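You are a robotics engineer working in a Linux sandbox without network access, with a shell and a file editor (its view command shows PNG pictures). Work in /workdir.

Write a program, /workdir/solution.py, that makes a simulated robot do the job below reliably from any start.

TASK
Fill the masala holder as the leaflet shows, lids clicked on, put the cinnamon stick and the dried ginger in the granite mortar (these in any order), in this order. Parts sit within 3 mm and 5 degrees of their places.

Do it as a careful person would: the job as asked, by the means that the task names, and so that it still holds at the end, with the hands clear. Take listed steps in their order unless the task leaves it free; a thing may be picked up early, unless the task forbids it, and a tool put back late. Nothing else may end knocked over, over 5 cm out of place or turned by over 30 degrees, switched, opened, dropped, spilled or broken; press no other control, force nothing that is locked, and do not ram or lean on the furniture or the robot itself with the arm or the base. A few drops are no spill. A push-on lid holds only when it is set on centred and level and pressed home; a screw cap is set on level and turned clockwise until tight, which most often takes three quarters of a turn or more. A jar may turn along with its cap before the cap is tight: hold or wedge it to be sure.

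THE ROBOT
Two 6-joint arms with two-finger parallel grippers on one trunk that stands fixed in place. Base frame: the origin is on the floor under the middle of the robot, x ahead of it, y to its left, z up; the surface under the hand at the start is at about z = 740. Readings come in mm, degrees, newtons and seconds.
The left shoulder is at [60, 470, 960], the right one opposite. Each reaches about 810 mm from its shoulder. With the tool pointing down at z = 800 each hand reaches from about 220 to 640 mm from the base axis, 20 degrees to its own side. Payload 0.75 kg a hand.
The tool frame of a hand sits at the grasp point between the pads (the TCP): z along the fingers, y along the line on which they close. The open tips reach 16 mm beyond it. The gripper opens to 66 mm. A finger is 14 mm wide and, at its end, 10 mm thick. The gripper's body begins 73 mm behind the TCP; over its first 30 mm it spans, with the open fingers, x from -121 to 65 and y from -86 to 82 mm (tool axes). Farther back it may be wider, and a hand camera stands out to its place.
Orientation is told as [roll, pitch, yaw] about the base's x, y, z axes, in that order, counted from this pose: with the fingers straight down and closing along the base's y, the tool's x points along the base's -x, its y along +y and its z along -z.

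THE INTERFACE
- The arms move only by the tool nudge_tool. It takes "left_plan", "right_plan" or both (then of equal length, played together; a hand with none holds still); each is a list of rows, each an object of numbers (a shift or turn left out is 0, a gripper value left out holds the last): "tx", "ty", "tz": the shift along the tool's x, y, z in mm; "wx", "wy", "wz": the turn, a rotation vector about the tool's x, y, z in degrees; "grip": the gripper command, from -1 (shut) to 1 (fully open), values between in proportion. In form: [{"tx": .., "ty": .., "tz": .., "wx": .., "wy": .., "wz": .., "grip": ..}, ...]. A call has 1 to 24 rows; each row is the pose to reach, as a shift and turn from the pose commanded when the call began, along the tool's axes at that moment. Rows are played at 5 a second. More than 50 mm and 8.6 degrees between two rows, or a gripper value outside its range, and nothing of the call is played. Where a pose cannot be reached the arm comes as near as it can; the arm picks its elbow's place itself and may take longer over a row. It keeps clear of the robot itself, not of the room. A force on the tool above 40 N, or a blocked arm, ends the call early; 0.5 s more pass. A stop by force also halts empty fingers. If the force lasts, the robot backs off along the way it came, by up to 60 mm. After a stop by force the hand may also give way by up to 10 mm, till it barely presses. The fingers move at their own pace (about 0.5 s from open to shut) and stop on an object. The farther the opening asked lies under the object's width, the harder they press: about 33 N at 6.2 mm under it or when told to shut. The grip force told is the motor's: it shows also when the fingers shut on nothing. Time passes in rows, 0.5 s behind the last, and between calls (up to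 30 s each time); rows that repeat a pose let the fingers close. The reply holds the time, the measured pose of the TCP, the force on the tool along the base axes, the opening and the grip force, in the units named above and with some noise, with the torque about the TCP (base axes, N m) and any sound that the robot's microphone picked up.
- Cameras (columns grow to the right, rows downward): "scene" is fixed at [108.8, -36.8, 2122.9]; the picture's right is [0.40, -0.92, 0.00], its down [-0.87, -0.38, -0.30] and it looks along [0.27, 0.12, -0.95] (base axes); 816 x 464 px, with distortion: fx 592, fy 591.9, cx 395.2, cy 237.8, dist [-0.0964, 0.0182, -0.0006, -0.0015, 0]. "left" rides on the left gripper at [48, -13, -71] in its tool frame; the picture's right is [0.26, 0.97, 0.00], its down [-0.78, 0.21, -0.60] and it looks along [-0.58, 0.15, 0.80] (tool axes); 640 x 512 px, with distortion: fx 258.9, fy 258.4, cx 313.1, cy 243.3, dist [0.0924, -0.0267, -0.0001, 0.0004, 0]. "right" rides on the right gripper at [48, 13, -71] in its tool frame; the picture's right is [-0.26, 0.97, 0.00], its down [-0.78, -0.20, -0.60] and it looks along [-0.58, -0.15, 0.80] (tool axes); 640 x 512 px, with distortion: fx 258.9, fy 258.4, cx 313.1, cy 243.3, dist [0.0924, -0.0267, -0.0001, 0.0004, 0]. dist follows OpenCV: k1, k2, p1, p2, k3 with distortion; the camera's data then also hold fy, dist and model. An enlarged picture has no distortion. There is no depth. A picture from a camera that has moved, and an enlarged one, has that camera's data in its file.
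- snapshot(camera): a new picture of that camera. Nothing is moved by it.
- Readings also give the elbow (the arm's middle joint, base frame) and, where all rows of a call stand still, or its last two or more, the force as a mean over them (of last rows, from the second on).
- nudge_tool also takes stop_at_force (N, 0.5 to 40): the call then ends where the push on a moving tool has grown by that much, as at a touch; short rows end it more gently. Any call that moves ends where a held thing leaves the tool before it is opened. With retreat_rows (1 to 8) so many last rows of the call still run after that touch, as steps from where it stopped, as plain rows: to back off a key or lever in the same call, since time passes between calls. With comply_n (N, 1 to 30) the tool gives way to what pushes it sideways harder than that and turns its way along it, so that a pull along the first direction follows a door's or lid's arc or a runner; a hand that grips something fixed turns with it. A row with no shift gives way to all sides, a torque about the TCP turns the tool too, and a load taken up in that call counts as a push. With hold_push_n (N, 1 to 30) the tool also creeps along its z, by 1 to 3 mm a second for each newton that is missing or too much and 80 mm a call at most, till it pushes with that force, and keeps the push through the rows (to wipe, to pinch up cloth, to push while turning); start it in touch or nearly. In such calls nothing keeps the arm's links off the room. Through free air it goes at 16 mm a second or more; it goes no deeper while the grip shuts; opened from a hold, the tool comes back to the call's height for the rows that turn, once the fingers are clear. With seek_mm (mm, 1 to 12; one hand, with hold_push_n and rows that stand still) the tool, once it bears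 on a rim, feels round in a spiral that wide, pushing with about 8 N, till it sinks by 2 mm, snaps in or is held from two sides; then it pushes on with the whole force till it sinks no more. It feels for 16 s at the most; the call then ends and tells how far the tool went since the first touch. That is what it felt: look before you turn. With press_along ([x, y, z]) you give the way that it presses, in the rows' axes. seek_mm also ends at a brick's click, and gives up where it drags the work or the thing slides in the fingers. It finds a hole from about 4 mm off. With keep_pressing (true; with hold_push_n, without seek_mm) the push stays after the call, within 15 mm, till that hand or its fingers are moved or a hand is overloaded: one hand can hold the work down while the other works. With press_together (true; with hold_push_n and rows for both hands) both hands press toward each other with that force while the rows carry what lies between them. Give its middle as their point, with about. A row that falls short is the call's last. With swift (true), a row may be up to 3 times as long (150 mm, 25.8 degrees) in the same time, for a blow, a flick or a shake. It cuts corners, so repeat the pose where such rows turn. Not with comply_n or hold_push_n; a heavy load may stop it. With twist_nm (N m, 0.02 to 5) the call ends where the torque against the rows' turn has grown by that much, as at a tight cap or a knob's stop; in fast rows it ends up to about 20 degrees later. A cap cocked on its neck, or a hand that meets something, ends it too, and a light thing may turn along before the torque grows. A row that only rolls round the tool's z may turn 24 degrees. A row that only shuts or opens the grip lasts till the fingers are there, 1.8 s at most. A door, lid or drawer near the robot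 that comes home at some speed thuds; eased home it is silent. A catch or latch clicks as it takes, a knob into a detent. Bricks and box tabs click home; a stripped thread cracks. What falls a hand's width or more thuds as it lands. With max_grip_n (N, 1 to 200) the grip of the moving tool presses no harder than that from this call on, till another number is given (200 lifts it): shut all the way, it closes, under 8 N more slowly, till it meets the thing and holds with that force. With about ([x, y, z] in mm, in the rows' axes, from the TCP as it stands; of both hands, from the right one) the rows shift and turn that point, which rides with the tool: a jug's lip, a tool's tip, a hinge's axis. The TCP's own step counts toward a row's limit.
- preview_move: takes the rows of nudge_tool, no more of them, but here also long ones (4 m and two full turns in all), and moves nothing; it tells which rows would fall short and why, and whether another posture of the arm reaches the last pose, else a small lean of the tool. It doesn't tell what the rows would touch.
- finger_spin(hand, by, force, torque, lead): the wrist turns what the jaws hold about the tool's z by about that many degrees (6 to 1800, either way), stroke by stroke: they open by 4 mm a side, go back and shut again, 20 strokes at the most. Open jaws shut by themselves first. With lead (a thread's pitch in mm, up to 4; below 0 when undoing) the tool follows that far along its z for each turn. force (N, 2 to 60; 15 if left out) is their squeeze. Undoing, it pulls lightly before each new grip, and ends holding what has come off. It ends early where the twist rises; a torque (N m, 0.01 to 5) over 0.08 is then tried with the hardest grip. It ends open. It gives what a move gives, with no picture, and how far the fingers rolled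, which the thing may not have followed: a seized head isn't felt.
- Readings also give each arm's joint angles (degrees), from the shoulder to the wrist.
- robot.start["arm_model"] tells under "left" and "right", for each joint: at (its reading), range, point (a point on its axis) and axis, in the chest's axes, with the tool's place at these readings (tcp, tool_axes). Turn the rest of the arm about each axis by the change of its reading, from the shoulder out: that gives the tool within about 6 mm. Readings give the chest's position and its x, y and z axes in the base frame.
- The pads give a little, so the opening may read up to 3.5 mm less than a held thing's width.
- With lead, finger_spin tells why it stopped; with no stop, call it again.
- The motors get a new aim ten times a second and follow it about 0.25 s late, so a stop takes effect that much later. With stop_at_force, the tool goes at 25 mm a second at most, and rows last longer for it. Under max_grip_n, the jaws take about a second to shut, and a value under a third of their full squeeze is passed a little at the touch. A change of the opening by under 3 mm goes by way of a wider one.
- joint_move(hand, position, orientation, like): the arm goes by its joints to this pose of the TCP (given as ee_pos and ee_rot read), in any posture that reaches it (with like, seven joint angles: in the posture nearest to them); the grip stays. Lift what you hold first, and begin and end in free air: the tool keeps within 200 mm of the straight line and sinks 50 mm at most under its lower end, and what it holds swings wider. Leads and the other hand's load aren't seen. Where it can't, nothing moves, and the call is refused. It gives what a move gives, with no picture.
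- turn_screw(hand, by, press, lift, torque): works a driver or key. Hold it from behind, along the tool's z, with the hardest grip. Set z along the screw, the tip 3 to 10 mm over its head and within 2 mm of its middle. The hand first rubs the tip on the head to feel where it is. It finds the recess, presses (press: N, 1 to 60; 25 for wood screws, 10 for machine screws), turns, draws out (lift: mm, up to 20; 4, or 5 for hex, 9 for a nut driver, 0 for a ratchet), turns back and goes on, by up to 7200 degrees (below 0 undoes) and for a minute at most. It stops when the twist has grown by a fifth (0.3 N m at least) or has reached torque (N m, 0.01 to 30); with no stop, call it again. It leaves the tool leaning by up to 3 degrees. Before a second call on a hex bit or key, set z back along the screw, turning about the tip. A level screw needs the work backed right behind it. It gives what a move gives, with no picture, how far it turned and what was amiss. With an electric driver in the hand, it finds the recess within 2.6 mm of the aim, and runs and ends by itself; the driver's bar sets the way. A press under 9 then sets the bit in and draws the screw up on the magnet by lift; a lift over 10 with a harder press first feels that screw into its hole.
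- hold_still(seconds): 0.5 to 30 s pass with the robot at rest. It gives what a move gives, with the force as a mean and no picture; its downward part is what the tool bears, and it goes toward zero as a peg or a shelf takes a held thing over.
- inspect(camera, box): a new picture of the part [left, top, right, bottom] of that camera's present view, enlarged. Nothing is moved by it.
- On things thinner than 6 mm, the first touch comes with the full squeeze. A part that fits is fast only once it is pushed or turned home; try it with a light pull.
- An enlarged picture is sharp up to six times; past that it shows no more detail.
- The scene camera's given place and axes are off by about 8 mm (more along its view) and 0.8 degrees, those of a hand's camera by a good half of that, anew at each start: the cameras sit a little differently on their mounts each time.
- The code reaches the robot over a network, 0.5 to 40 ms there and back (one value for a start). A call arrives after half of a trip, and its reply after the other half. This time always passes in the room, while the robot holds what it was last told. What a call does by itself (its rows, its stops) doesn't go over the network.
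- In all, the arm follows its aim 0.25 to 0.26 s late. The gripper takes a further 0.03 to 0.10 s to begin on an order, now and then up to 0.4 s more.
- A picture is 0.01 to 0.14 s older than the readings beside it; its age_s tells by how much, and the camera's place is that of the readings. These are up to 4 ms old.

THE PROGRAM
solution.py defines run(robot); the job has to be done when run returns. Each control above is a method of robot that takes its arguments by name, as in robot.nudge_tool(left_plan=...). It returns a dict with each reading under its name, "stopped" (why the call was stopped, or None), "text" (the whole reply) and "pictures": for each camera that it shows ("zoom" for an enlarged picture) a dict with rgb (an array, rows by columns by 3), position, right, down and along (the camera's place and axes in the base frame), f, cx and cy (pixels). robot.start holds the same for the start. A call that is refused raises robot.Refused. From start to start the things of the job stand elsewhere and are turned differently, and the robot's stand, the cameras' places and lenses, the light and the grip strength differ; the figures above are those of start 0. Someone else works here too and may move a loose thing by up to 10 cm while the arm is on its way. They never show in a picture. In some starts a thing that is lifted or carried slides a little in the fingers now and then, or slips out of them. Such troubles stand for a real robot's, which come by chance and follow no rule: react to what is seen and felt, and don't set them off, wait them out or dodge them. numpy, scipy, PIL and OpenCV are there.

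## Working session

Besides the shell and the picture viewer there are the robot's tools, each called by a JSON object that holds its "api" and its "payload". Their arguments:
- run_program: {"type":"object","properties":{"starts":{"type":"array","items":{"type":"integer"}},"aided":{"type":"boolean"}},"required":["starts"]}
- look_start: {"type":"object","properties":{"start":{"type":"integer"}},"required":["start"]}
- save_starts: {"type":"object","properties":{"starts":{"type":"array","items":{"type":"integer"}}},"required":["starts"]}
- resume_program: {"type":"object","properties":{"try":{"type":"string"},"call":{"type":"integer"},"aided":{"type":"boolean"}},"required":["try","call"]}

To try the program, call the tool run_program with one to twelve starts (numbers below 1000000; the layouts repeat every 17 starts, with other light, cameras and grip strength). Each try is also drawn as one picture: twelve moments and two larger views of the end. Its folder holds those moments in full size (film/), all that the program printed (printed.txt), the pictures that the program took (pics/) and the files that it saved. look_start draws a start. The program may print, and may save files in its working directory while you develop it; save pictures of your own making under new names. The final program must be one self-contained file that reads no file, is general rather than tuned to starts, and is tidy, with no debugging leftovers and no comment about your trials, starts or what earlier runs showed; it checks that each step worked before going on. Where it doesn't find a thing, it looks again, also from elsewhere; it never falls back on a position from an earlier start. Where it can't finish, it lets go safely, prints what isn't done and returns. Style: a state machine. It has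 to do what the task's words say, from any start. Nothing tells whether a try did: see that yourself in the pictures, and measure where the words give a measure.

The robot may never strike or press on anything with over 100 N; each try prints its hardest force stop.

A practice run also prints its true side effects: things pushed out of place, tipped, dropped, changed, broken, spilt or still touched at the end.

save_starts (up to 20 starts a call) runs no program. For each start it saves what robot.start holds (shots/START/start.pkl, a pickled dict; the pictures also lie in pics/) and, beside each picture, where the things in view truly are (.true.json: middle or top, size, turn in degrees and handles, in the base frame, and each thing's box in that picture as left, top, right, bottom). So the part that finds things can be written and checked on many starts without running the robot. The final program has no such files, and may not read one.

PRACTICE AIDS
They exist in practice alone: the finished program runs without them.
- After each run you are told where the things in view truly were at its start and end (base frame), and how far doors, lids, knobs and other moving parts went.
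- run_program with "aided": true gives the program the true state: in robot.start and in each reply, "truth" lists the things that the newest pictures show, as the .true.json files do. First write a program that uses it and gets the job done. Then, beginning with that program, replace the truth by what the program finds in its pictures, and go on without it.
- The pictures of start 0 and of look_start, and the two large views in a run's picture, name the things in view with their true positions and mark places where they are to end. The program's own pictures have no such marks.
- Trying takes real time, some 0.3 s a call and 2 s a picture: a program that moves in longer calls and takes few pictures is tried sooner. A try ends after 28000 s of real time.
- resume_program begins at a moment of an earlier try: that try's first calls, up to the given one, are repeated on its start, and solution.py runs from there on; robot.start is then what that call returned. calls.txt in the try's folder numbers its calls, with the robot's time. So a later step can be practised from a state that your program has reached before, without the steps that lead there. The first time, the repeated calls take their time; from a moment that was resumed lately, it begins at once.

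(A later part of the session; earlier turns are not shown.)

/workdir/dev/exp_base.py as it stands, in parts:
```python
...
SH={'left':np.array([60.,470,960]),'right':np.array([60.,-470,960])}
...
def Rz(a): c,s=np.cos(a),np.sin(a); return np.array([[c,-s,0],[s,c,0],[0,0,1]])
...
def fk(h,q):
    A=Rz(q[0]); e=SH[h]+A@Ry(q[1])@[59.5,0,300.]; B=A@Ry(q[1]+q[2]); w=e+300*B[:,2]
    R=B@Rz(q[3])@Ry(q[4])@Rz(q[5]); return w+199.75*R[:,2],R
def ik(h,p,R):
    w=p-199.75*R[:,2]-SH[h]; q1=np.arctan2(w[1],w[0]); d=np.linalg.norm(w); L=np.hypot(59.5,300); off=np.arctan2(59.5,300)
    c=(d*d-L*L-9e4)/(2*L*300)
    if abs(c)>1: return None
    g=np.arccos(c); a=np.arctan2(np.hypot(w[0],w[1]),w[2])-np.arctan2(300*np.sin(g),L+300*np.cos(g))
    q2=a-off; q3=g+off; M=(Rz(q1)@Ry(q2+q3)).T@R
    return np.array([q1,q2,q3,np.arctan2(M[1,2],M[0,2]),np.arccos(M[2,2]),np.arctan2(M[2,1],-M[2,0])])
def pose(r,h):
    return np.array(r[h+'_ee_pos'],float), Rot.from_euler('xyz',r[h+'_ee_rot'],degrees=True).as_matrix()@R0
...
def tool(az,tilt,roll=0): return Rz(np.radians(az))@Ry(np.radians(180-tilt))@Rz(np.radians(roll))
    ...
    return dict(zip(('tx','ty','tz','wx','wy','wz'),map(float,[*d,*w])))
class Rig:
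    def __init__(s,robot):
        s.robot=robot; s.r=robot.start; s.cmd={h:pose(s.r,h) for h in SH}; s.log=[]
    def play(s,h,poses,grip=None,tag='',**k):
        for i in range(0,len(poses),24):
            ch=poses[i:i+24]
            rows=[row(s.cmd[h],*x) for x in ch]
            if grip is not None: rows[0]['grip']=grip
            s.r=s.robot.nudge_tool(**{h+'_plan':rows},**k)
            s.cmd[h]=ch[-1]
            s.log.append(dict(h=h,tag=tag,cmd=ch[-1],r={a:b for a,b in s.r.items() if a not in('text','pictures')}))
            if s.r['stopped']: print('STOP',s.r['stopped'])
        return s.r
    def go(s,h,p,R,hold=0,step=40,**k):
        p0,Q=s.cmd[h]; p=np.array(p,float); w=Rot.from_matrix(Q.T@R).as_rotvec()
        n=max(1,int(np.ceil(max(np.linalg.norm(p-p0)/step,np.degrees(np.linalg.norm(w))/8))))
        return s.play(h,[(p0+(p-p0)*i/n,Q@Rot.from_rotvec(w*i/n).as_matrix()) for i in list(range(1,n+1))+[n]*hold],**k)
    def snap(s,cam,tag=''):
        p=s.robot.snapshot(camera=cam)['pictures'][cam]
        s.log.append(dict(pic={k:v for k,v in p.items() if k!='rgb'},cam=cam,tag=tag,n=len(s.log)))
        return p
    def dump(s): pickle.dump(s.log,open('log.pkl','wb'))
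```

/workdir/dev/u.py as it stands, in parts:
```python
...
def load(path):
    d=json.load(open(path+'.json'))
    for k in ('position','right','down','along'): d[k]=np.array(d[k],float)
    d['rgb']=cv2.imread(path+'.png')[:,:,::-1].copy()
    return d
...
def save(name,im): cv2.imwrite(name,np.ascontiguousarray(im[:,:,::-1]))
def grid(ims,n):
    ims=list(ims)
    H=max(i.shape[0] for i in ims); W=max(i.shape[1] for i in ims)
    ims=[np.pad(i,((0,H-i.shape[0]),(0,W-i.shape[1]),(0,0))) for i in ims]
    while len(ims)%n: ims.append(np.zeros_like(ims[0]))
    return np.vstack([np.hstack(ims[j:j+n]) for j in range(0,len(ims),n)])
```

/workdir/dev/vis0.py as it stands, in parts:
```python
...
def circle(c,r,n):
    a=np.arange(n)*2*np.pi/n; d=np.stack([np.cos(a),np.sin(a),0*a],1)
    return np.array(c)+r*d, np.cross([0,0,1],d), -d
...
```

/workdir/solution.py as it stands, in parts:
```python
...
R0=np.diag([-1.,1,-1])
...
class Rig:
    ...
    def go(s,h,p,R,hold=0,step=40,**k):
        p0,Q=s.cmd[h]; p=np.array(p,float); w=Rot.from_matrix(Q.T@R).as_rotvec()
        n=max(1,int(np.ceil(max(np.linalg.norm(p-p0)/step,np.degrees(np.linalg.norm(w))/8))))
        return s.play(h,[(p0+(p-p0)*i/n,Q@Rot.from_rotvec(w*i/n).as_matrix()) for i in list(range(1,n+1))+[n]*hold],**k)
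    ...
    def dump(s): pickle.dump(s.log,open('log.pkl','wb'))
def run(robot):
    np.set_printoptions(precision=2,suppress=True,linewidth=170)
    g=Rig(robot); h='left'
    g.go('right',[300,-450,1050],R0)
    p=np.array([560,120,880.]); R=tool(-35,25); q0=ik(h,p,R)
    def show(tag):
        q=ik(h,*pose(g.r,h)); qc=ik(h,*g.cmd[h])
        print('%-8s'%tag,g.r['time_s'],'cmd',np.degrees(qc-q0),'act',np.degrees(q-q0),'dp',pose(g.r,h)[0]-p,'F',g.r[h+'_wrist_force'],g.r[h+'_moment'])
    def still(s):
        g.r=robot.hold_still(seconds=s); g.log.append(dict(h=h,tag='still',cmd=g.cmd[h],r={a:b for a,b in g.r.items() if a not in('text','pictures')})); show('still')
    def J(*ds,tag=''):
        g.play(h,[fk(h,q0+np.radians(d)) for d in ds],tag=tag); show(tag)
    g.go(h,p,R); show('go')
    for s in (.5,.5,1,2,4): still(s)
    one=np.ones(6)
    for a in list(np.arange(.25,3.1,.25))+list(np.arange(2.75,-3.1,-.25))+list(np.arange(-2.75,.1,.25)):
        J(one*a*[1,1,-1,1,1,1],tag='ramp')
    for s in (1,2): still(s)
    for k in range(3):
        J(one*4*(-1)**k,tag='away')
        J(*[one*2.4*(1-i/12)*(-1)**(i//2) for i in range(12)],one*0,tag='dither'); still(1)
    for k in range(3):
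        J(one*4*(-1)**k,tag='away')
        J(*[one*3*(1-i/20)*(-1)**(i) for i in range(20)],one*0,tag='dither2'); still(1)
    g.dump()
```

```bash
cd /workdir; cut -c1-140 runs/005_start0/printed.txt | sed -n '1,6p;55,80p'; cat > dev/plot.py <<'EOF'
import numpy as np, cv2
def panel(series,W=400,H=300,title=''):
    im=np.full((H,W,3),255,np.uint8); al=np.vstack([np.c_[x,y] for x,y in series]); lo=al.min(0); hi=al.max(0)+1e-9
    f=lambda x,y:(int(40+(x-lo[0])/(hi[0]-lo[0])*(W-50)),int(H-20-(y-lo[1])/(hi[1]-lo[1])*(H-40)))
    cv2.line(im,f(lo[0],0),f(hi[0],0),(200,200,200)); cv2.line(im,f(0,lo[1]),f(0,hi[1]),(200,200,200))
    for (x,y),c in zip(series,[(255,0,0),(0,0,255),(0,150,0),(200,0,200),(0,150,150),(0,0,0)]*3):
        P=[f(a,b) for a,b in zip(x,y)]
        for a,b in zip(P,P[1:]): cv2.line(im,a,b,c,1,cv2.LINE_AA)
        for a in P: cv2.circle(im,a,2,c,-1)
    cv2.putText(im,'%s x %.2f..%.2f y %.2f..%.2f'%(title,lo[0],hi[0],lo[1],hi[1]),(5,13),0,.42,(0,0,0))
    return im
EOF
cat > /tmp/a.py <<'EOF'
import sys,time; sys.path.insert(0,'/workdir/dev')
from u import *
from exp_base import *
from plot import panel
np.set_printoptions(precision=2,suppress=True,linewidth=170)
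def jac(h,q):
    p,R=fk(h,q); return np.array([np.r_[(fk(h,q+d)[0]-p)/1e-6/1000,Rot.from_matrix(fk(h,q+d)[1]@R.T).as_rotvec()/1e-6] for d in np.eye(6)*1e-6]).T
S=[[] for j in range(12)]
for s in (0,6):
    L=[e for e in pickle.load(open(f'runs/005_start{s}/log.pkl','rb')) if e['tag']=='ramp']; h='left'
    qc=np.array([ik(h,*e['cmd']) for e in L]); q=np.array([ik(h,*pose(e['r'],h)) for e in L])
    tau=np.array([jac(h,a).T@np.r_[e['r'][h+'_wrist_force'],e['r'][h+'_moment']] for a,e in zip(q,L)])
    for j in range(6):
        S[j].append((np.degrees(qc[:,j]-qc[-1,j]),np.degrees(qc[:,j]-q[:,j]))); S[6+j].append((np.degrees(qc[:,j]-q[:,j]),tau[:,j]))
    print([np.polyfit(qc[:,j]-q[:,j],tau[:,j],1) for j in range(6)])
save('/tmp/m.png',grid([panel(x,title='j%d'%(i%6)) for i,x in enumerate(S)],3))
EOF
python3 /tmp/a.py
```

```text
go       4.7 cmd [ 0.  0.  0. -0.  0. -0.] act [ 0.25  0.01 -0.5   0.24  1.39 -0.11] dp [0.2 3.9 1.1] F [-4.2, 2.4, -1.3] [0.08, 0.08, -0.03
still    5.8 cmd [ 0.  0.  0. -0.  0. -0.] act [ 0.25  0.33 -0.99  0.1   1.36 -0.02] dp [1.6 2.5 0.9] F [-3.5, 2.2, 0.5] [0.02, 0.1, 0.01]
still    6.8 cmd [ 0.  0.  0. -0.  0. -0.] act [ 0.25  0.32 -0.97  0.11  1.25 -0.03] dp [1.8 2.3 1. ] F [-2.4, 3.2, 0.2] [0.07, 0.1, 0.01]
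still    8.3 cmd [ 0.  0.  0. -0.  0. -0.] act [ 0.22  0.32 -1.07  0.07  1.34  0.07] dp [1.7 1.9 1.5] F [-3.7, 2.8, 0.7] [0.08, 0.08, -0.01]
still    10.8 cmd [ 0.  0.  0. -0.  0. -0.] act [ 0.2   0.34 -1.1   0.08  1.27  0.04] dp [1.9 1.5 1.7] F [-1.3, 2.8, 1.1] [0.01, 0.11, -0.01
still    15.3 cmd [ 0.  0.  0. -0.  0. -0.] act [ 0.13  0.43 -1.18  0.25  1.15 -0.14] dp [2.2 0.9 1.4] F [-1.6, 1.2, 0.9] [0.03, 0.08, -0.01
still    51.8 cmd [-0.  0.  0.  0.  0. -0.] act [-0.14 -0.34  0.41  0.17 -0.07 -0.6 ] dp [-1.6 -0.1  1.1] F [-4.6, 2.6, -0.5] [-0.07, -0.08,
still    54.3 cmd [-0.  0.  0.  0.  0. -0.] act [-0.1  -0.26  0.19  0.15  0.06 -0.55] dp [-1.  -0.1  1.4] F [-3.8, 1.7, 0.0] [-0.05, -0.04, 
Traceback (most recent call last):
  File "solution.py", line 66, in run
    J(one*4*(-1)**k,tag='away')
    ~^^^^^^^^^^^^^^^^^^^^^^^^^^
  File "solution.py", line 58, in J
    g.play(h,[fk(h,q0+np.radians(d)) for d in ds],tag=tag); show(tag)
    ~~~~~~^^^^^^^^^^^^^^^^^^^^^^^^^^^^^^^^^^^^^^^^^^^^^^^^
  File "solution.py", line 33, in play
    s.r=s.robot.nudge_tool(**{h+'_plan':rows},**k)
        ~~~~~~~~~~~~~~~~~~^^^^^^^^^^^^^^^^^^^^^^^^
Refused: row 1 steps farther than a row can; nothing movedTraceback (most recent call last):
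  File "/tmp/a.py", line 10, in <module>
    L=[e for e in pickle.load(open(f'runs/005_start{s}/log.pkl','rb')) if e['tag']=='ramp']; h='left'
                              ~~~~^^^^^^^^^^^^^^^^^^^^^^^^^^^^^^^^^^^
FileNotFoundError: [Errno 2] No such file or directory: 'runs/005_start0/log.pkl'
```

View /tmp/m.png

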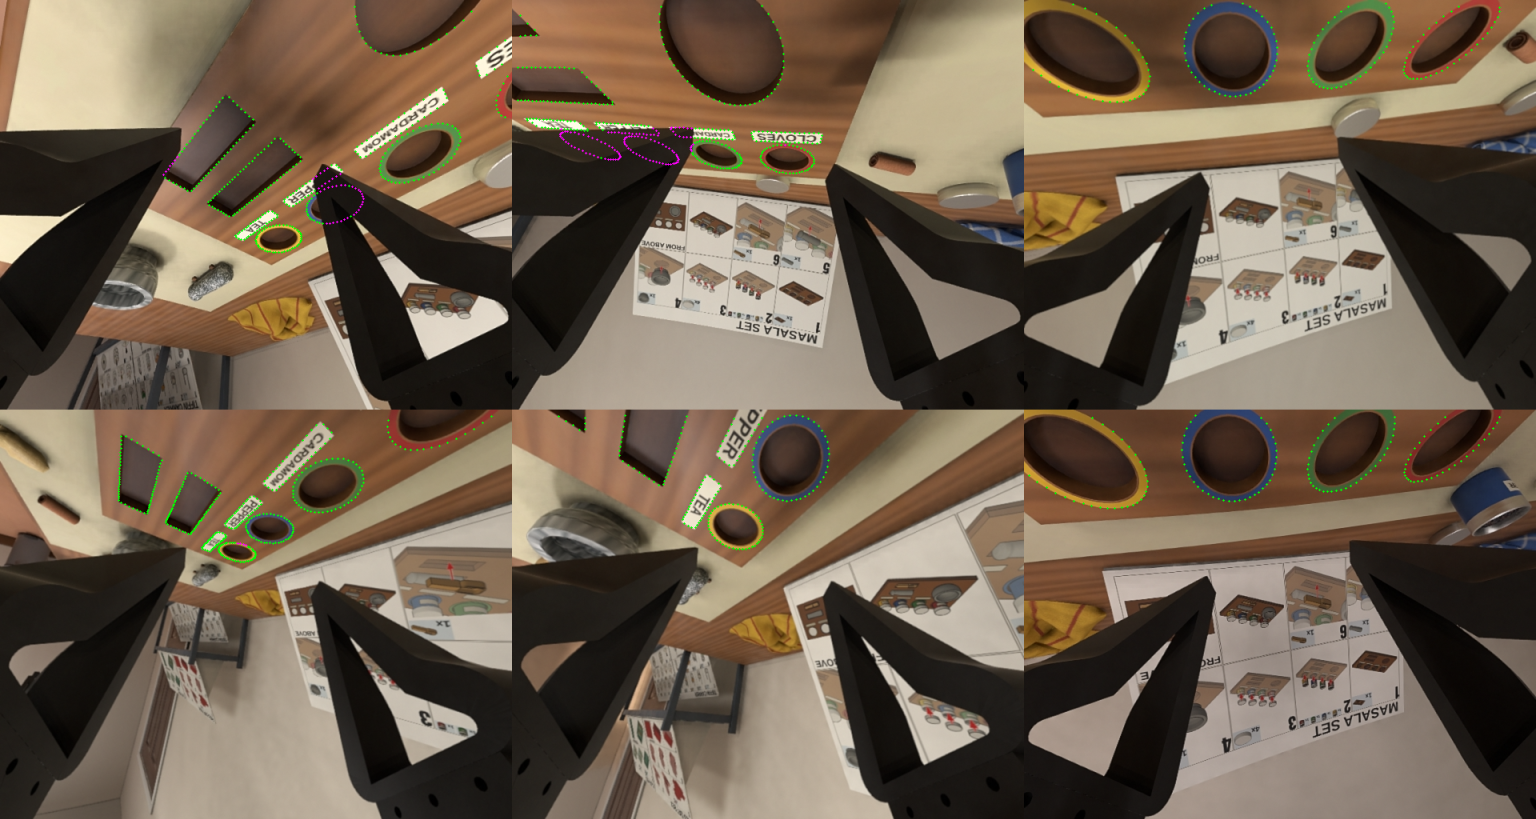

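```bash
cd /workdir; python3 - <<'EOF'
s=open('solution.py').read()
s=s.replace("g.go(h,p,R); show('go')","g.r=robot.joint_move(hand=h,position=[400,300,980],orientation=[0,0,0]); g.cmd[h]=(np.array([400,300,980.]),R0); g.go(h,p,R); show('go')")
s=s.replace("J(one*4*(-1)**k,tag='away')","J(one*2*(-1)**k,one*3*(-1)**k,tag='away')").replace("one*2.4*(1-i/12)*(-1)**(i//2)","one*1.2*(1-i/12)*(-1)**(i//2+k)").replace("one*3*(1-i/20)*(-1)**(i)","one*1.3*(1-i/20)*(-1)**(i+k)")
open('solution.py','w').write(s)
EOF
```

```text
(no output)
```

{"api": "run_program", "payload": {"starts": [0,6]}}

```text
start 0: the program crashed; ended at 56 s after 60 calls; force stops 0; side effects: none; picture: runs/006_start0/film.png
truly, at the start (base frame, mm): teak masala holder middle [499.0, 66.0, 756.0], turned -90.0 degrees; clove tin middle [389.0, 362.0, 772.0], turned -88.0 degrees; cardamom tin middle [310.0, 316.0, 772.0], turned 137.0 degrees; pepper tin middle [567.0, 404.0, 772.0], turned -119.0 degrees; tea leaf tin middle [318.0, 58.0, 772.0], turned -107.0 degrees; granite mortar middle [452.0, -243.0, 773.0], turned 107.0 degrees; granite pestle middle [571.0, -214.0, 760.0], turned -90.0 degrees; wooden scoop middle [321.0, -157.0, 755.0], turned -95.0 degrees; steel tin lid middle [654.0, 162.0, 753.0], turned 120.0 degrees; steel tin lid middle [444.0, 501.0, 751.0], turned -99.0 degrees; steel tin lid middle [652.0, 403.0, 753.0], turned 110.0 degrees; steel tin lid middle [558.0, 564.0, 747.0], turned -8.0 degrees; cinnamon stick middle [584.0, 295.0, 754.0], turned 70.0 degrees; dried ginger middle [335.0, 166.0, 754.0], turned -42.0 degrees; cream work board middle [484.0, 66.0, 745.0], turned -90.0 degrees
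truly, at the end (base frame, mm): teak masala holder middle [499.0, 66.0, 756.0], turned -90.0 degrees; clove tin middle [389.0, 362.0, 772.0], turned -88.0 degrees; cardamom tin middle [310.0, 316.0, 772.0], turned 137.0 degrees; pepper tin middle [567.0, 404.0, 772.0], turned -119.0 degrees; tea leaf tin middle [318.0, 58.0, 772.0], turned -107.0 degrees; granite mortar middle [452.0, -243.0, 773.0], turned 107.0 degrees; granite pestle middle [571.0, -214.0, 760.0], turned -90.0 degrees; wooden scoop middle [321.0, -157.0, 755.0], turned -95.0 degrees; steel tin lid middle [654.0, 162.0, 753.0], turned 120.0 degrees; steel tin lid middle [444.0, 501.0, 751.0], turned -99.0 degrees; steel tin lid middle [652.0, 403.0, 753.0], turned 110.0 degrees; steel tin lid middle [558.0, 564.0, 747.0], turned -8.0 degrees; cinnamon stick middle [584.0, 295.0, 754.0], turned 70.0 degrees; dried ginger middle [335.0, 166.0, 754.0], turned -42.0 degrees; cream work board middle [484.0, 66.0, 745.0], turned -90.0 degrees; leaflet middle [842.0, 73.0, 873.0], turned -96.0 degrees
1.5 -1.5 -1.5] act [-1.56 -0.24  2.37 -1.89 -1.6  -1.2 ] dp [-17.3 -13.7 -10.3] F [-3.0, 2.4, -0.9] [-0.07, -0.07, 0.01]
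ramp     47.6 cmd [-1.25 -1.25  1.25 -1.25 -1.25 -1.25] act [-1.39 -0.27  2.39 -1.54 -1.67 -1.11] dp [-15.6 -11.7 -10. ] F [-0.8, -0.1, 0.1] [-0.04, 0.0, 0.03]
ramp     48.3 cmd [-1. -1.  1. -1. -1. -1.] act [-1.04 -0.26  1.86 -1.37 -0.93 -0.83] dp [-13.   -8.6  -7.8] F [-4.6, 2.2, -0.3] [-0.07, -0.03, -0.01]
ramp     49.1 cmd [-0.75 -0.75  0.75 -0.75 -0.75 -0.75] act [-0.91 -0.21  1.79 -0.82 -0.99 -0.54] dp [-11.   -6.6  -7.8] F [-2.9, 1.3, 0.3] [-0.01, 0.03, -0.01]
ramp     49.8 cmd [-0.5 -0.5  0.5 -0.5 -0.5 -0.5] act [-0.63 -0.24  1.79 -0.77 -0.96 -0.23] dp [-9.2 -4.  -7.6] F [-4.4, 3.8, -0.6] [-0.03, -0.03, 0.03]
ramp     50.5 cmd [-0.25 -0.25  0.25 -0.25 -0.25 -0.25] act [-0.43  0.14  1.22 -0.31 -0.47 -0.18] dp [-6.8 -1.7 -8.7] F [-5.2, 3.1, 0.1] [-0.07, -0.09, 0.0]
ramp     51.2 cmd [-0.  0.  0.  0.  0. -0.] act [-0.12  0.33  0.98 -0.2  -0.11  0.03] dp [-5.   1.3 -9.6] F [-4.9, 3.1, -0.8] [-0.05, -0.06, 0.0]
still    52.7 cmd [-0.  0.  0.  0.  0. -0.] act [-0.1   0.46  0.64 -0.22  0.2   0.06] dp [-4.5  1.2 -9.3] F [-4.3, 3.1, -0.4] [-0.05, -0.09, -0.01]
still    55.2 cmd [-0.  0.  0.  0.  0. -0.] act [-0.06  0.49  0.56 -0.24  0.15  0.1 ] dp [-3.9  1.2 -9. ] F [-3.4, 2.3, -0.2] [-0.07, -0.08, -0.01]
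away     56.2 cmd [3. 3. 3. 3. 3. 3.] act [2.85 3.28 3.18 2.79 2.54 2.98] dp [ -5.2  47.9 -56.5] F [0.0, -0.5, 0.7] [-0.08, -0.09, 0.02]
Traceback (most recent call last):
  File "solution.py", line 67, in run
    J(*[one*1.2*(1-i/12)*(-1)**(i//2+k) for i in range(12)],one*0,tag='dither'); still(1)
    ~^^^^^^^^^^^^^^^^^^^^^^^^^^^^^^^^^^^^^^^^^^^^^^^^^^^^^^^^^^^^^^^^^^^^^^^^^^
  File "solution.py", line 58, in J
    g.play(h,[fk(h,q0+np.radians(d)) for d in ds],tag=tag); show(tag)
    ~~~~~~^^^^^^^^^^^^^^^^^^^^^^^^^^^^^^^^^^^^^^^^^^^^^^^^
  File "solution.py", line 33, in play
    s.r=s.robot.nudge_tool(**{h+'_plan':rows},**k)
        ~~~~~~~~~~~~~~~~~~^^^^^^^^^^^^^^^^^^^^^^^^
Refused: row 3 steps farther than a row can; nothing moved

start 6: the program crashed; ended at 56 s after 60 calls; force stops 0; side effects: none; picture: runs/006_start6/film.png
truly, at the start (base frame, mm): teak masala holder middle [547.0, 18.0, 756.0], turned -90.0 degrees; clove tin middle [366.0, 191.0, 772.0], turned -140.0 degrees; cardamom tin middle [554.0, 423.0, 772.0], turned 83.0 degrees; pepper tin middle [479.0, 374.0, 772.0], turned 61.0 degrees; tea leaf tin middle [763.0, 362.0, 766.0], turned 40.0 degrees; granite mortar middle [495.0, -351.0, 773.0], turned -81.0 degrees; granite pestle middle [620.0, -262.0, 760.0], turned -90.0 degrees; wooden scoop middle [521.0, -241.0, 755.0], turned 135.0 degrees; steel tin lid middle [701.0, 469.0, 747.0], turned -23.0 degrees; steel tin lid middle [545.0, 268.0, 753.0], turned -163.0 degrees; steel tin lid middle [654.0, 360.0, 753.0], turned -33.0 degrees; steel tin lid middle [735.0, 227.0, 751.0], turned -151.0 degrees; cinnamon stick middle [404.0, 30.0, 754.0], turned 88.0 degrees; dried ginger middle [391.0, -77.0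, 754.0], turned -102.0 degrees; cream work board middle [532.0, 18.0, 745.0], turned -90.0 degrees
truly, at the end (base frame, mm): teak masala holder middle [547.0, 18.0, 756.0], turned -90.0 degrees; clove tin middle [366.0, 191.0, 772.0], turned -140.0 degrees; cardamom tin middle [554.0, 423.0, 772.0], turned 83.0 degrees; pepper tin middle [479.0, 374.0, 772.0], turned 61.0 degrees; tea leaf tin middle [763.0, 362.0, 766.0], turned 40.0 degrees; granite mortar middle [495.0, -351.0, 773.0], turned -81.0 degrees; granite pestle middle [620.0, -262.0, 760.0], turned -90.0 degrees; wooden scoop middle [521.0, -241.0, 755.0], turned 135.0 degrees; steel tin lid middle [701.0, 469.0, 747.0], turned -23.0 degrees; steel tin lid middle [545.0, 268.0, 753.0], turned -163.0 degrees; steel tin lid middle [654.0, 360.0, 753.0], turned -33.0 degrees; steel tin lid middle [735.0, 227.0, 751.0], turned -151.0 degrees; cinnamon stick middle [404.0, 30.0, 754.0], turned 88.0 degrees; dried ginger middle [391.0, -77.0, 754.0], turned -102.0 degrees; cream work board middle [532.0, 18.0, 745.0], turned -90.0 degrees; leaflet middle [916.0, 13.0, 873.0], turned -90.0 degrees
1.5  1.5 -1.5 -1.5 -1.5] act [-1.55 -0.56  1.96 -1.85 -1.27 -1.22] dp [-16.1 -14.5  -4.8] F [-2.9, 2.5, 0.1] [-0.04, -0.08, 0.01]
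ramp     47.1 cmd [-1.25 -1.25  1.25 -1.25 -1.25 -1.25] act [-1.45 -0.52  1.86 -1.18 -1.18 -1.23] dp [-14.3 -12.3  -4.7] F [-1.2, 0.8, -0.7] [0.05, 0.09, -0.02]
ramp     47.8 cmd [-1. -1.  1. -1. -1. -1.] act [-1.1  -0.58  1.54 -1.16 -0.88 -0.84] dp [-11.5  -9.7  -2.4] F [-4.2, 3.4, 0.2] [-0.06, -0.03, 0.03]
ramp     48.5 cmd [-0.75 -0.75  0.75 -0.75 -0.75 -0.75] act [-0.81 -0.42  1.31 -1.16 -0.81 -0.39] dp [-9.2 -7.6 -2.8] F [-3.1, 1.4, -0.4] [0.01, -0.02, -0.04]
ramp     49.3 cmd [-0.5 -0.5  0.5 -0.5 -0.5 -0.5] act [-0.68 -0.05  0.98 -0.94 -0.44 -0.25] dp [-8.2 -6.  -5.1] F [-5.2, 3.7, -0.7] [-0.09, -0.03, 0.03]
ramp     50.0 cmd [-0.25 -0.25  0.25 -0.25 -0.25 -0.25] act [-0.35  0.35  0.46 -0.78  0.19  0.02] dp [-6.  -2.8 -6.9] F [-5.2, 2.5, 0.2] [-0.07, -0.04, -0.02]
ramp     50.7 cmd [-0.  0.  0.  0.  0. -0.] act [-0.14  0.43  0.46 -0.09  0.11  0.2 ] dp [-3.6  0.4 -7.7] F [-2.1, 0.5, 0.8] [0.02, 0.06, -0.01]
still    52.2 cmd [-0.  0.  0.  0.  0. -0.] act [-0.14  0.48  0.43  0.05  0.09  0.11] dp [-3.3  0.6 -8. ] F [-2.4, 1.8, 0.9] [0.03, 0.05, 0.04]
still    54.7 cmd [-0.  0.  0.  0.  0. -0.] act [-0.14  0.53  0.35  0.05  0.11  0.11] dp [-3.1  0.5 -8.1] F [-2.8, 1.2, -0.1] [-0.02, 0.03, 0.01]
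away     55.6 cmd [3. 3. 3. 3. 3. 3.] act [2.93 3.7  2.19 2.73 3.42 2.84] dp [ -3.6  47.8 -55.9] F [0.6, -0.3, 1.1] [-0.02, 0.01, 0.02]
Traceback (most recent call last):
  File "solution.py", line 67, in run
    J(*[one*1.2*(1-i/12)*(-1)**(i//2+k) for i in range(12)],one*0,tag='dither'); still(1)
    ~^^^^^^^^^^^^^^^^^^^^^^^^^^^^^^^^^^^^^^^^^^^^^^^^^^^^^^^^^^^^^^^^^^^^^^^^^^
  File "solution.py", line 58, in J
    g.play(h,[fk(h,q0+np.radians(d)) for d in ds],tag=tag); show(tag)
    ~~~~~~^^^^^^^^^^^^^^^^^^^^^^^^^^^^^^^^^^^^^^^^^^^^^^^^
  File "solution.py", line 33, in play
    s.r=s.robot.nudge_tool(**{h+'_plan':rows},**k)
        ~~~~~~~~~~~~~~~~~~^^^^^^^^^^^^^^^^^^^^^^^^
Refused: row 3 steps farther than a row can; nothing moved
```

```bash
cd /workdir; grep -v ramp runs/006_start0/printed.txt | cut -c1-15,57-150 ; sed -i 's/005_/006_/' /tmp/a.py; python3 /tmp/a.py
```

```text
go       5.7 cm.62  0.46  0.05  0.42 -0.34] dp [ -3.2   3.2 -10.1] F [-3.9, 2.6, 0.4] [0.01, 0.03, -0.05]
still    6.7 cm.76  0.11  0.08  0.54 -0.42] dp [-2.6  2.1 -9.5] F [-1.8, 2.8, 0.2] [0.03, 0.04, 0.02]
still    7.7 cm.72  0.2   0.03  0.38 -0.29] dp [-2.6  1.9 -9.5] F [-1.5, 1.8, 0.2] [-0.03, 0.04, 0.0]
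still    9.2 cm.76  0.11  0.03  0.43 -0.31] dp [-2.5  1.7 -9.4] F [-2.2, 1.9, 0.6] [0.02, 0.08, 0.05]
still    11.7 c0.79  0.04  0.05  0.47 -0.34] dp [-2.5  1.4 -9.3] F [-2.8, 1.7, 0.6] [0.01, 0.02, 0.0]
still    16.2 c0.81  0.07  0.    0.32 -0.23] dp [-2.4  1.  -9.5] F [-1.6, 1.9, -0.1] [0.01, 0.0, 0.0]
still    52.7 c0.46  0.64 -0.22  0.2   0.06] dp [-4.5  1.2 -9.3] F [-4.3, 3.1, -0.4] [-0.05, -0.09, -0.01]
still    55.2 c0.49  0.56 -0.24  0.15  0.1 ] dp [-3.9  1.2 -9. ] F [-3.4, 2.3, -0.2] [-0.07, -0.08, -0.01]
away     56.2 c8 2.79 2.54 2.98] dp [ -5.2  47.9 -56.5] F [0.0, -0.5, 0.7] [-0.08, -0.09, 0.02]
Traceback (most
  File "<frozenn
  File "<frozen
    got = runpy
  File "solutio
    J(*[one*1.22)],one*0,tag='dither'); still(1)
    ~^^^^^^^^^^^^^^^^^^^^^^^^^^^^^^^^^
  File "solutio
    g.play(h,[fg); show(tag)
    ~~~~~~^^^^^^^
  File "solutio
    s.r=s.robot
        ~~~~~~~
    return self
           ~~~~
    raise Refus
Refused: row 3 edTraceback (most recent call last):
  File "/tmp/a.py", line 10, in <module>
    L=[e for e in pickle.load(open(f'runs/006_start{s}/log.pkl','rb')) if e['tag']=='ramp']; h='left'
                              ~~~~^^^^^^^^^^^^^^^^^^^^^^^^^^^^^^^^^^^
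FileNotFoundError: [Errno 2] No such file or directory: 'runs/006_start0/log.pkl'
```

```bash
cd /workdir; python3 - <<'EOF'
s=open('dev/exp_base.py').read()
s=s.replace("""        for i in range(0,len(poses),24):
""","""        fine=[]; a=s.cmd[h]
        for b in poses:
            w=Rot.from_matrix(a[1].T@b[1]).as_rotvec(); n=max(1,int(np.ceil(max(np.linalg.norm(b[0]-a[0])/49,np.degrees(np.linalg.norm(w))/8.4))))
            fine+=[(a[0]+(b[0]-a[0])*i/n,a[1]@Rot.from_rotvec(w*i/n).as_matrix()) for i in range(1,n+1)]; a=b
        poses=fine
        for i in range(0,len(poses),24):
""").replace("            if s.r['stopped']: print('STOP',s.r['stopped'])","""            if s.r['stopped']:
                print('STOP',s.r['stopped'],file=LOG)
                if 'measured one' in s.r['stopped']: s.cmd[h]=pose(s.r,h)
                break""").replace("class Rig:","LOG=None\nclass Rig:").replace("        s.robot=robot;","        global LOG; LOG=open('out.txt','w',buffering=1)\n        s.robot=robot;")
open('dev/exp_base.py','w').write(s)
t=open('solution.py').read(); t=t[t.index('def run('):].replace("g.r[h+'_moment'])","g.r[h+'_moment'],file=LOG)")
t=t.replace("one*1.2*(1-i/12)*(-1)**(i//2+k)","one*.9*(1-i/12)*(-1)**(i//2+k)").replace("one*1.3*(1-i/20)*(-1)**(i+k)","one*.95*(1-i/20)*(-1)**(i+k)")
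open('solution.py','w').write(s+t)
EOF
```

```text
(no output)
```

{"api": "run_program", "payload": {"starts": [6]}}

```text
start 6: the program ran to its end; ended at 95 s after 76 calls; force stops 0; side effects: none; picture: runs/007_start6/film.png
truly, at the start (base frame, mm): teak masala holder middle [547.0, 18.0, 756.0], turned -90.0 degrees; clove tin middle [366.0, 191.0, 772.0], turned -140.0 degrees; cardamom tin middle [554.0, 423.0, 772.0], turned 83.0 degrees; pepper tin middle [479.0, 374.0, 772.0], turned 61.0 degrees; tea leaf tin middle [763.0, 362.0, 766.0], turned 40.0 degrees; granite mortar middle [495.0, -351.0, 773.0], turned -81.0 degrees; granite pestle middle [620.0, -262.0, 760.0], turned -90.0 degrees; wooden scoop middle [521.0, -241.0, 755.0], turned 135.0 degrees; steel tin lid middle [701.0, 469.0, 747.0], turned -23.0 degrees; steel tin lid middle [545.0, 268.0, 753.0], turned -163.0 degrees; steel tin lid middle [654.0, 360.0, 753.0], turned -33.0 degrees; steel tin lid middle [735.0, 227.0, 751.0], turned -151.0 degrees; cinnamon stick middle [404.0, 30.0, 754.0], turned 88.0 degrees; dried ginger middle [391.0, -77.0, 754.0], turned -102.0 degrees; cream work board middle [532.0, 18.0, 745.0], turned -90.0 degrees
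truly, at the end (base frame, mm): teak masala holder middle [547.0, 18.0, 756.0], turned -90.0 degrees; clove tin middle [366.0, 191.0, 772.0], turned -140.0 degrees; cardamom tin middle [554.0, 423.0, 772.0], turned 83.0 degrees; pepper tin middle [479.0, 374.0, 772.0], turned 61.0 degrees; tea leaf tin middle [763.0, 362.0, 766.0], turned 40.0 degrees; granite mortar middle [495.0, -351.0, 773.0], turned -81.0 degrees; granite pestle middle [620.0, -262.0, 760.0], turned -90.0 degrees; wooden scoop middle [521.0, -241.0, 755.0], turned 135.0 degrees; steel tin lid middle [701.0, 469.0, 747.0], turned -23.0 degrees; steel tin lid middle [545.0, 268.0, 753.0], turned -163.0 degrees; steel tin lid middle [654.0, 360.0, 753.0], turned -33.0 degrees; steel tin lid middle [735.0, 227.0, 751.0], turned -151.0 degrees; cinnamon stick middle [404.0, 30.0, 754.0], turned 88.0 degrees; dried ginger middle [391.0, -77.0, 754.0], turned -102.0 degrees; cream work board middle [532.0, 18.0, 745.0], turned -90.0 degrees; leaflet middle [916.0, 13.0, 873.0], turned -90.0 degrees
```

```bash
cd /workdir; grep -v ramp runs/007_start6/out.txt | sed 's/cmd \[[^]]*\]//' | cut -c1-110 | tail -19 ; sed -i 's/006_/007_/; s/for s in (0,6)/for s in (6,)/' /tmp/a.py; python3 /tmp/a.py
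```

```text
still    55.3  act [-0.09  0.71  0.   -0.3   0.48  0.03] dp [-3.1  0.1 -8.3] F [-2.6, 3.0, 0.5] [-0.08, -0.03,
away     56.2  act [2.9  3.65 2.26 2.77 3.21 2.69] dp [ -3.3  47.4 -55.6] F [0.3, -0.1, 0.6] [-0.09, -0.06, 0.
dither   59.5  act [0.03 2.35 0.4  0.07 0.05 0.07] dp [ -4.6   3.8 -27.5] F [2.0, -2.0, -1.1] [0.03, 0.01, -0.
still    61.0  act [0.02 2.34 0.36 0.07 0.11 0.06] dp [ -4.6   3.7 -27.2] F [3.0, -0.9, -0.7] [0.03, 0.06, -0.
away     62.2  act [-3.06 -0.44 -1.38 -2.4  -3.13 -3.21] dp [-10. -41.  19.] F [0.4, 0.2, -1.5] [0.11, 0.02, -
dither   65.5  act [-0.08  1.05  0.22  0.05  0.23 -0.11] dp [ -3.2   1.3 -12.9] F [-0.6, 0.5, 1.5] [0.03, 0.02
still    67.0  act [-0.08  1.08  0.19  0.04  0.23 -0.1 ] dp [ -3.1   1.3 -13. ] F [-0.8, 0.0, 1.0] [0.01, -0.0
away     67.9  act [2.83 3.1  2.97 2.97 2.84 2.66] dp [ -4.5  47.9 -53.7] F [-0.3, -0.6, -0.2] [-0.07, -0.05, 
dither   71.2  act [-0.14  2.26  0.51  0.26 -0.26 -0.4 ] dp [ -4.8   2.4 -26.8] F [0.3, 0.6, -1.7] [-0.02, -0.
still    72.8  act [-0.11  2.26  0.23 -0.03  0.21 -0.18] dp [ -5.2   2.1 -25.7] F [-1.1, 1.2, -0.9] [-0.03, -0
away     73.7  act [2.73 3.87 1.87 2.7  3.18 2.84] dp [ -2.9  44.8 -55.5] F [0.3, -0.8, 1.3] [-0.08, -0.07, 0.
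dither2  78.6  act [ 0.05  2.11  0.19 -0.03  0.41  0.07] dp [ -4.3   3.6 -24.1] F [-0.4, 0.5, -0.1] [-0.07, -0
still    80.1  act [ 0.06  2.06  0.24 -0.03  0.3   0.08] dp [ -4.1   3.6 -23.8] F [-1.1, 0.6, -0.5] [-0.02, -0
away     81.2  act [-2.76 -0.11 -2.49 -2.94 -2.25 -2.69] dp [ -7.3 -40.7  21.5] F [0.4, -1.1, -0.4] [0.11, 0.0
dither2  86.1  act [-0.03  1.31  0.01  0.09  0.08  0.  ] dp [ -1.9   1.3 -14.1] F [1.3, -1.3, -0.1] [0.01, 0.0
still    87.7  act [-0.02  1.29  0.08  0.09  0.03  0.01] dp [ -2.    1.4 -14.3] F [2.1, -1.0, 0.5] [-0.02, 0.0
away     88.6  act [2.7  3.27 3.3  2.95 2.63 2.84] dp [ -6.5  47.5 -57.1] F [-0.1, -0.3, 0.9] [-0.1, -0.04, 0.
dither2  93.5  act [-0.07  2.08  0.32 -0.06  0.4   0.16] dp [ -5.6   2.8 -24.6] F [-0.1, -1.1, -1.4] [0.0, -0.
still    95.0  act [-0.08  2.02  0.35  0.07  0.33  0.06] dp [ -5.3   2.9 -24.1] F [0.2, -1.1, -1.5] [0.0, 0.0,
[array([-11.13,   0.04]), array([-0.55,  0.12]), array([-88.6 ,  -0.57]), array([-5.79,  0.02]), array([52.71,  0.1 ]), array([-2.03, -0.  ])]
```

View /tmp/m.png

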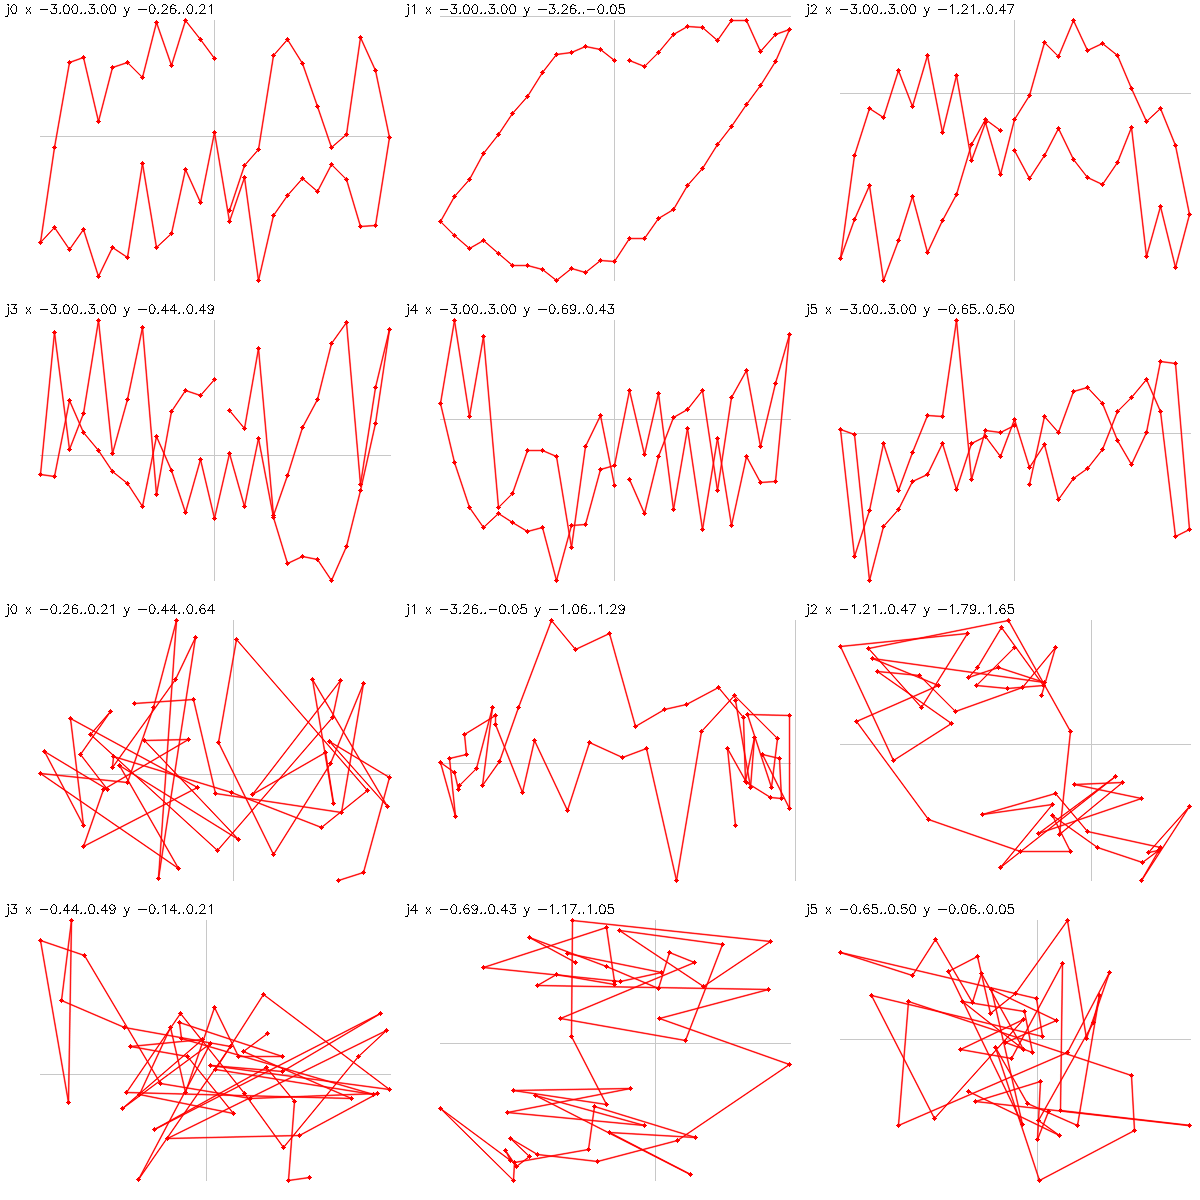

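```bash
cd /workdir
cat dev/exp_base.py - > solution.py <<'EOF'
def run(robot):
    g=Rig(robot)
    try: body(g,robot)
    finally: g.dump()
def body(g,robot):
    np.set_printoptions(precision=2,suppress=True,linewidth=170)
    rng=np.random.default_rng(1)
    T={t['name']:t for t in robot.start['truth']}
    c=np.array(T['teak masala holder']['centre'])
    def sync(h,p):
        g.r=robot.joint_move(hand=h,position=p,orientation=[0,0,0]); g.cmd[h]=(np.array(p,float),R0)
    def park(h):
        s=1 if h=='left' else -1
        g.play(h,[fk(h,np.radians([-s*40,-5,95,0,90,0])),fk(h,np.radians([-s*90,-10,95,0,90,0]))],tag='park')
    sync('left',[330,380,1030]); sync('right',[330,-380,1030])
    park('left'); park('right'); g.snap('scene')
    for h in SH:
        s=1 if h=='left' else -1
        g.go(h,[300,s*330,1000],tool(-s*30,0))
        n=0
        while n<14:
            az=-s*rng.uniform(0,55); d=rng.uniform(260,720); p=SH[h]+Rz(np.radians(az))@[d,0,0]; p[2]=rng.uniform(900,930)
            tilt=max(0,np.degrees(np.arcsin(np.clip((d-560)/200,-1,1))))+rng.uniform(0,12)
            R=tool(az+rng.uniform(-15,15),tilt)
            if p[0]>c[0]+110 or ik(h,p,R) is None or np.linalg.norm(p-200*R[:,2]-SH[h])>595: continue
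            n+=1; q0=ik(h,p,R); g.go(h,p,R)
            for k in (1,-1):
                sg=k*np.array([1,1,-1,1,1,1])*np.array([1,2,1,1,1,1])
                g.play(h,[fk(h,q0-np.radians(sg*a)) for a in (1.5,2,2,1.5,1,.5,0,0)],tag='dir%d'%k)
            amp=np.radians([.6,2.2,1.2,1,1,1])
            g.play(h,[fk(h,q0+amp*(1-i/16)*(-1)**(i//2)) for i in range(16)]+[(p,R)],tag='dith')
        g.go(h,[330,s*300,1000],tool(-s*30,0))
        # finger views against the board
        g.go(h,[c[0]-40,c[1]+s*250,880],tool(-s*20,10))
        for gr in (1,.5,0,-.5,-1):
            g.play(h,[g.cmd[h]]*4,grip=gr); g.snap(h,'finger')
        # press on the holder top with the shut fingers
        R=tool(-s*40,25); p=np.array([c[0]-10,c[1]+s*8,800.])
        g.go(h,p+[0,0,70],R); g.go(h,p,R)
        for z in list(range(795,735,-5))+list(range(740,830,10)):
            p[2]=z; g.go(h,p,R,hold=1,tag='press')
            print(h,z,g.r[h+'_ee_pos'],g.r[h+'_ee_rot'],g.r[h+'_wrist_force'],g.r[h+'_moment'],file=LOG)
            if abs(g.r[h+'_wrist_force'][2])>25: break
        g.go(h,[p[0],p[1],900],R,grip=1)
        if h=='right':
            for nm in ('granite mortar','granite pestle','wooden scoop'):
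                o=np.array(T[nm]['centre']); 
                for az,tilt,dist,z in ((0,50,90,825),(0,0,55,860)):
                    R=tool(az,tilt); g.go(h,[o[0]-dist,o[1],900],R); g.go(h,[o[0]-dist,o[1],z+15],R,hold=2); g.snap(h,nm); g.go(h,[o[0]-dist,o[1],900],R)
        print([t for t in g.r.get('truth',[]) if 'leaf' in t['name'] or 'nap' in t['name'] or 'towel' in t['name']],file=LOG)
        g.go(h,[330,s*300,1000],tool(-s*30,0)); park(h)
EOF
```

```text
(no output)
```

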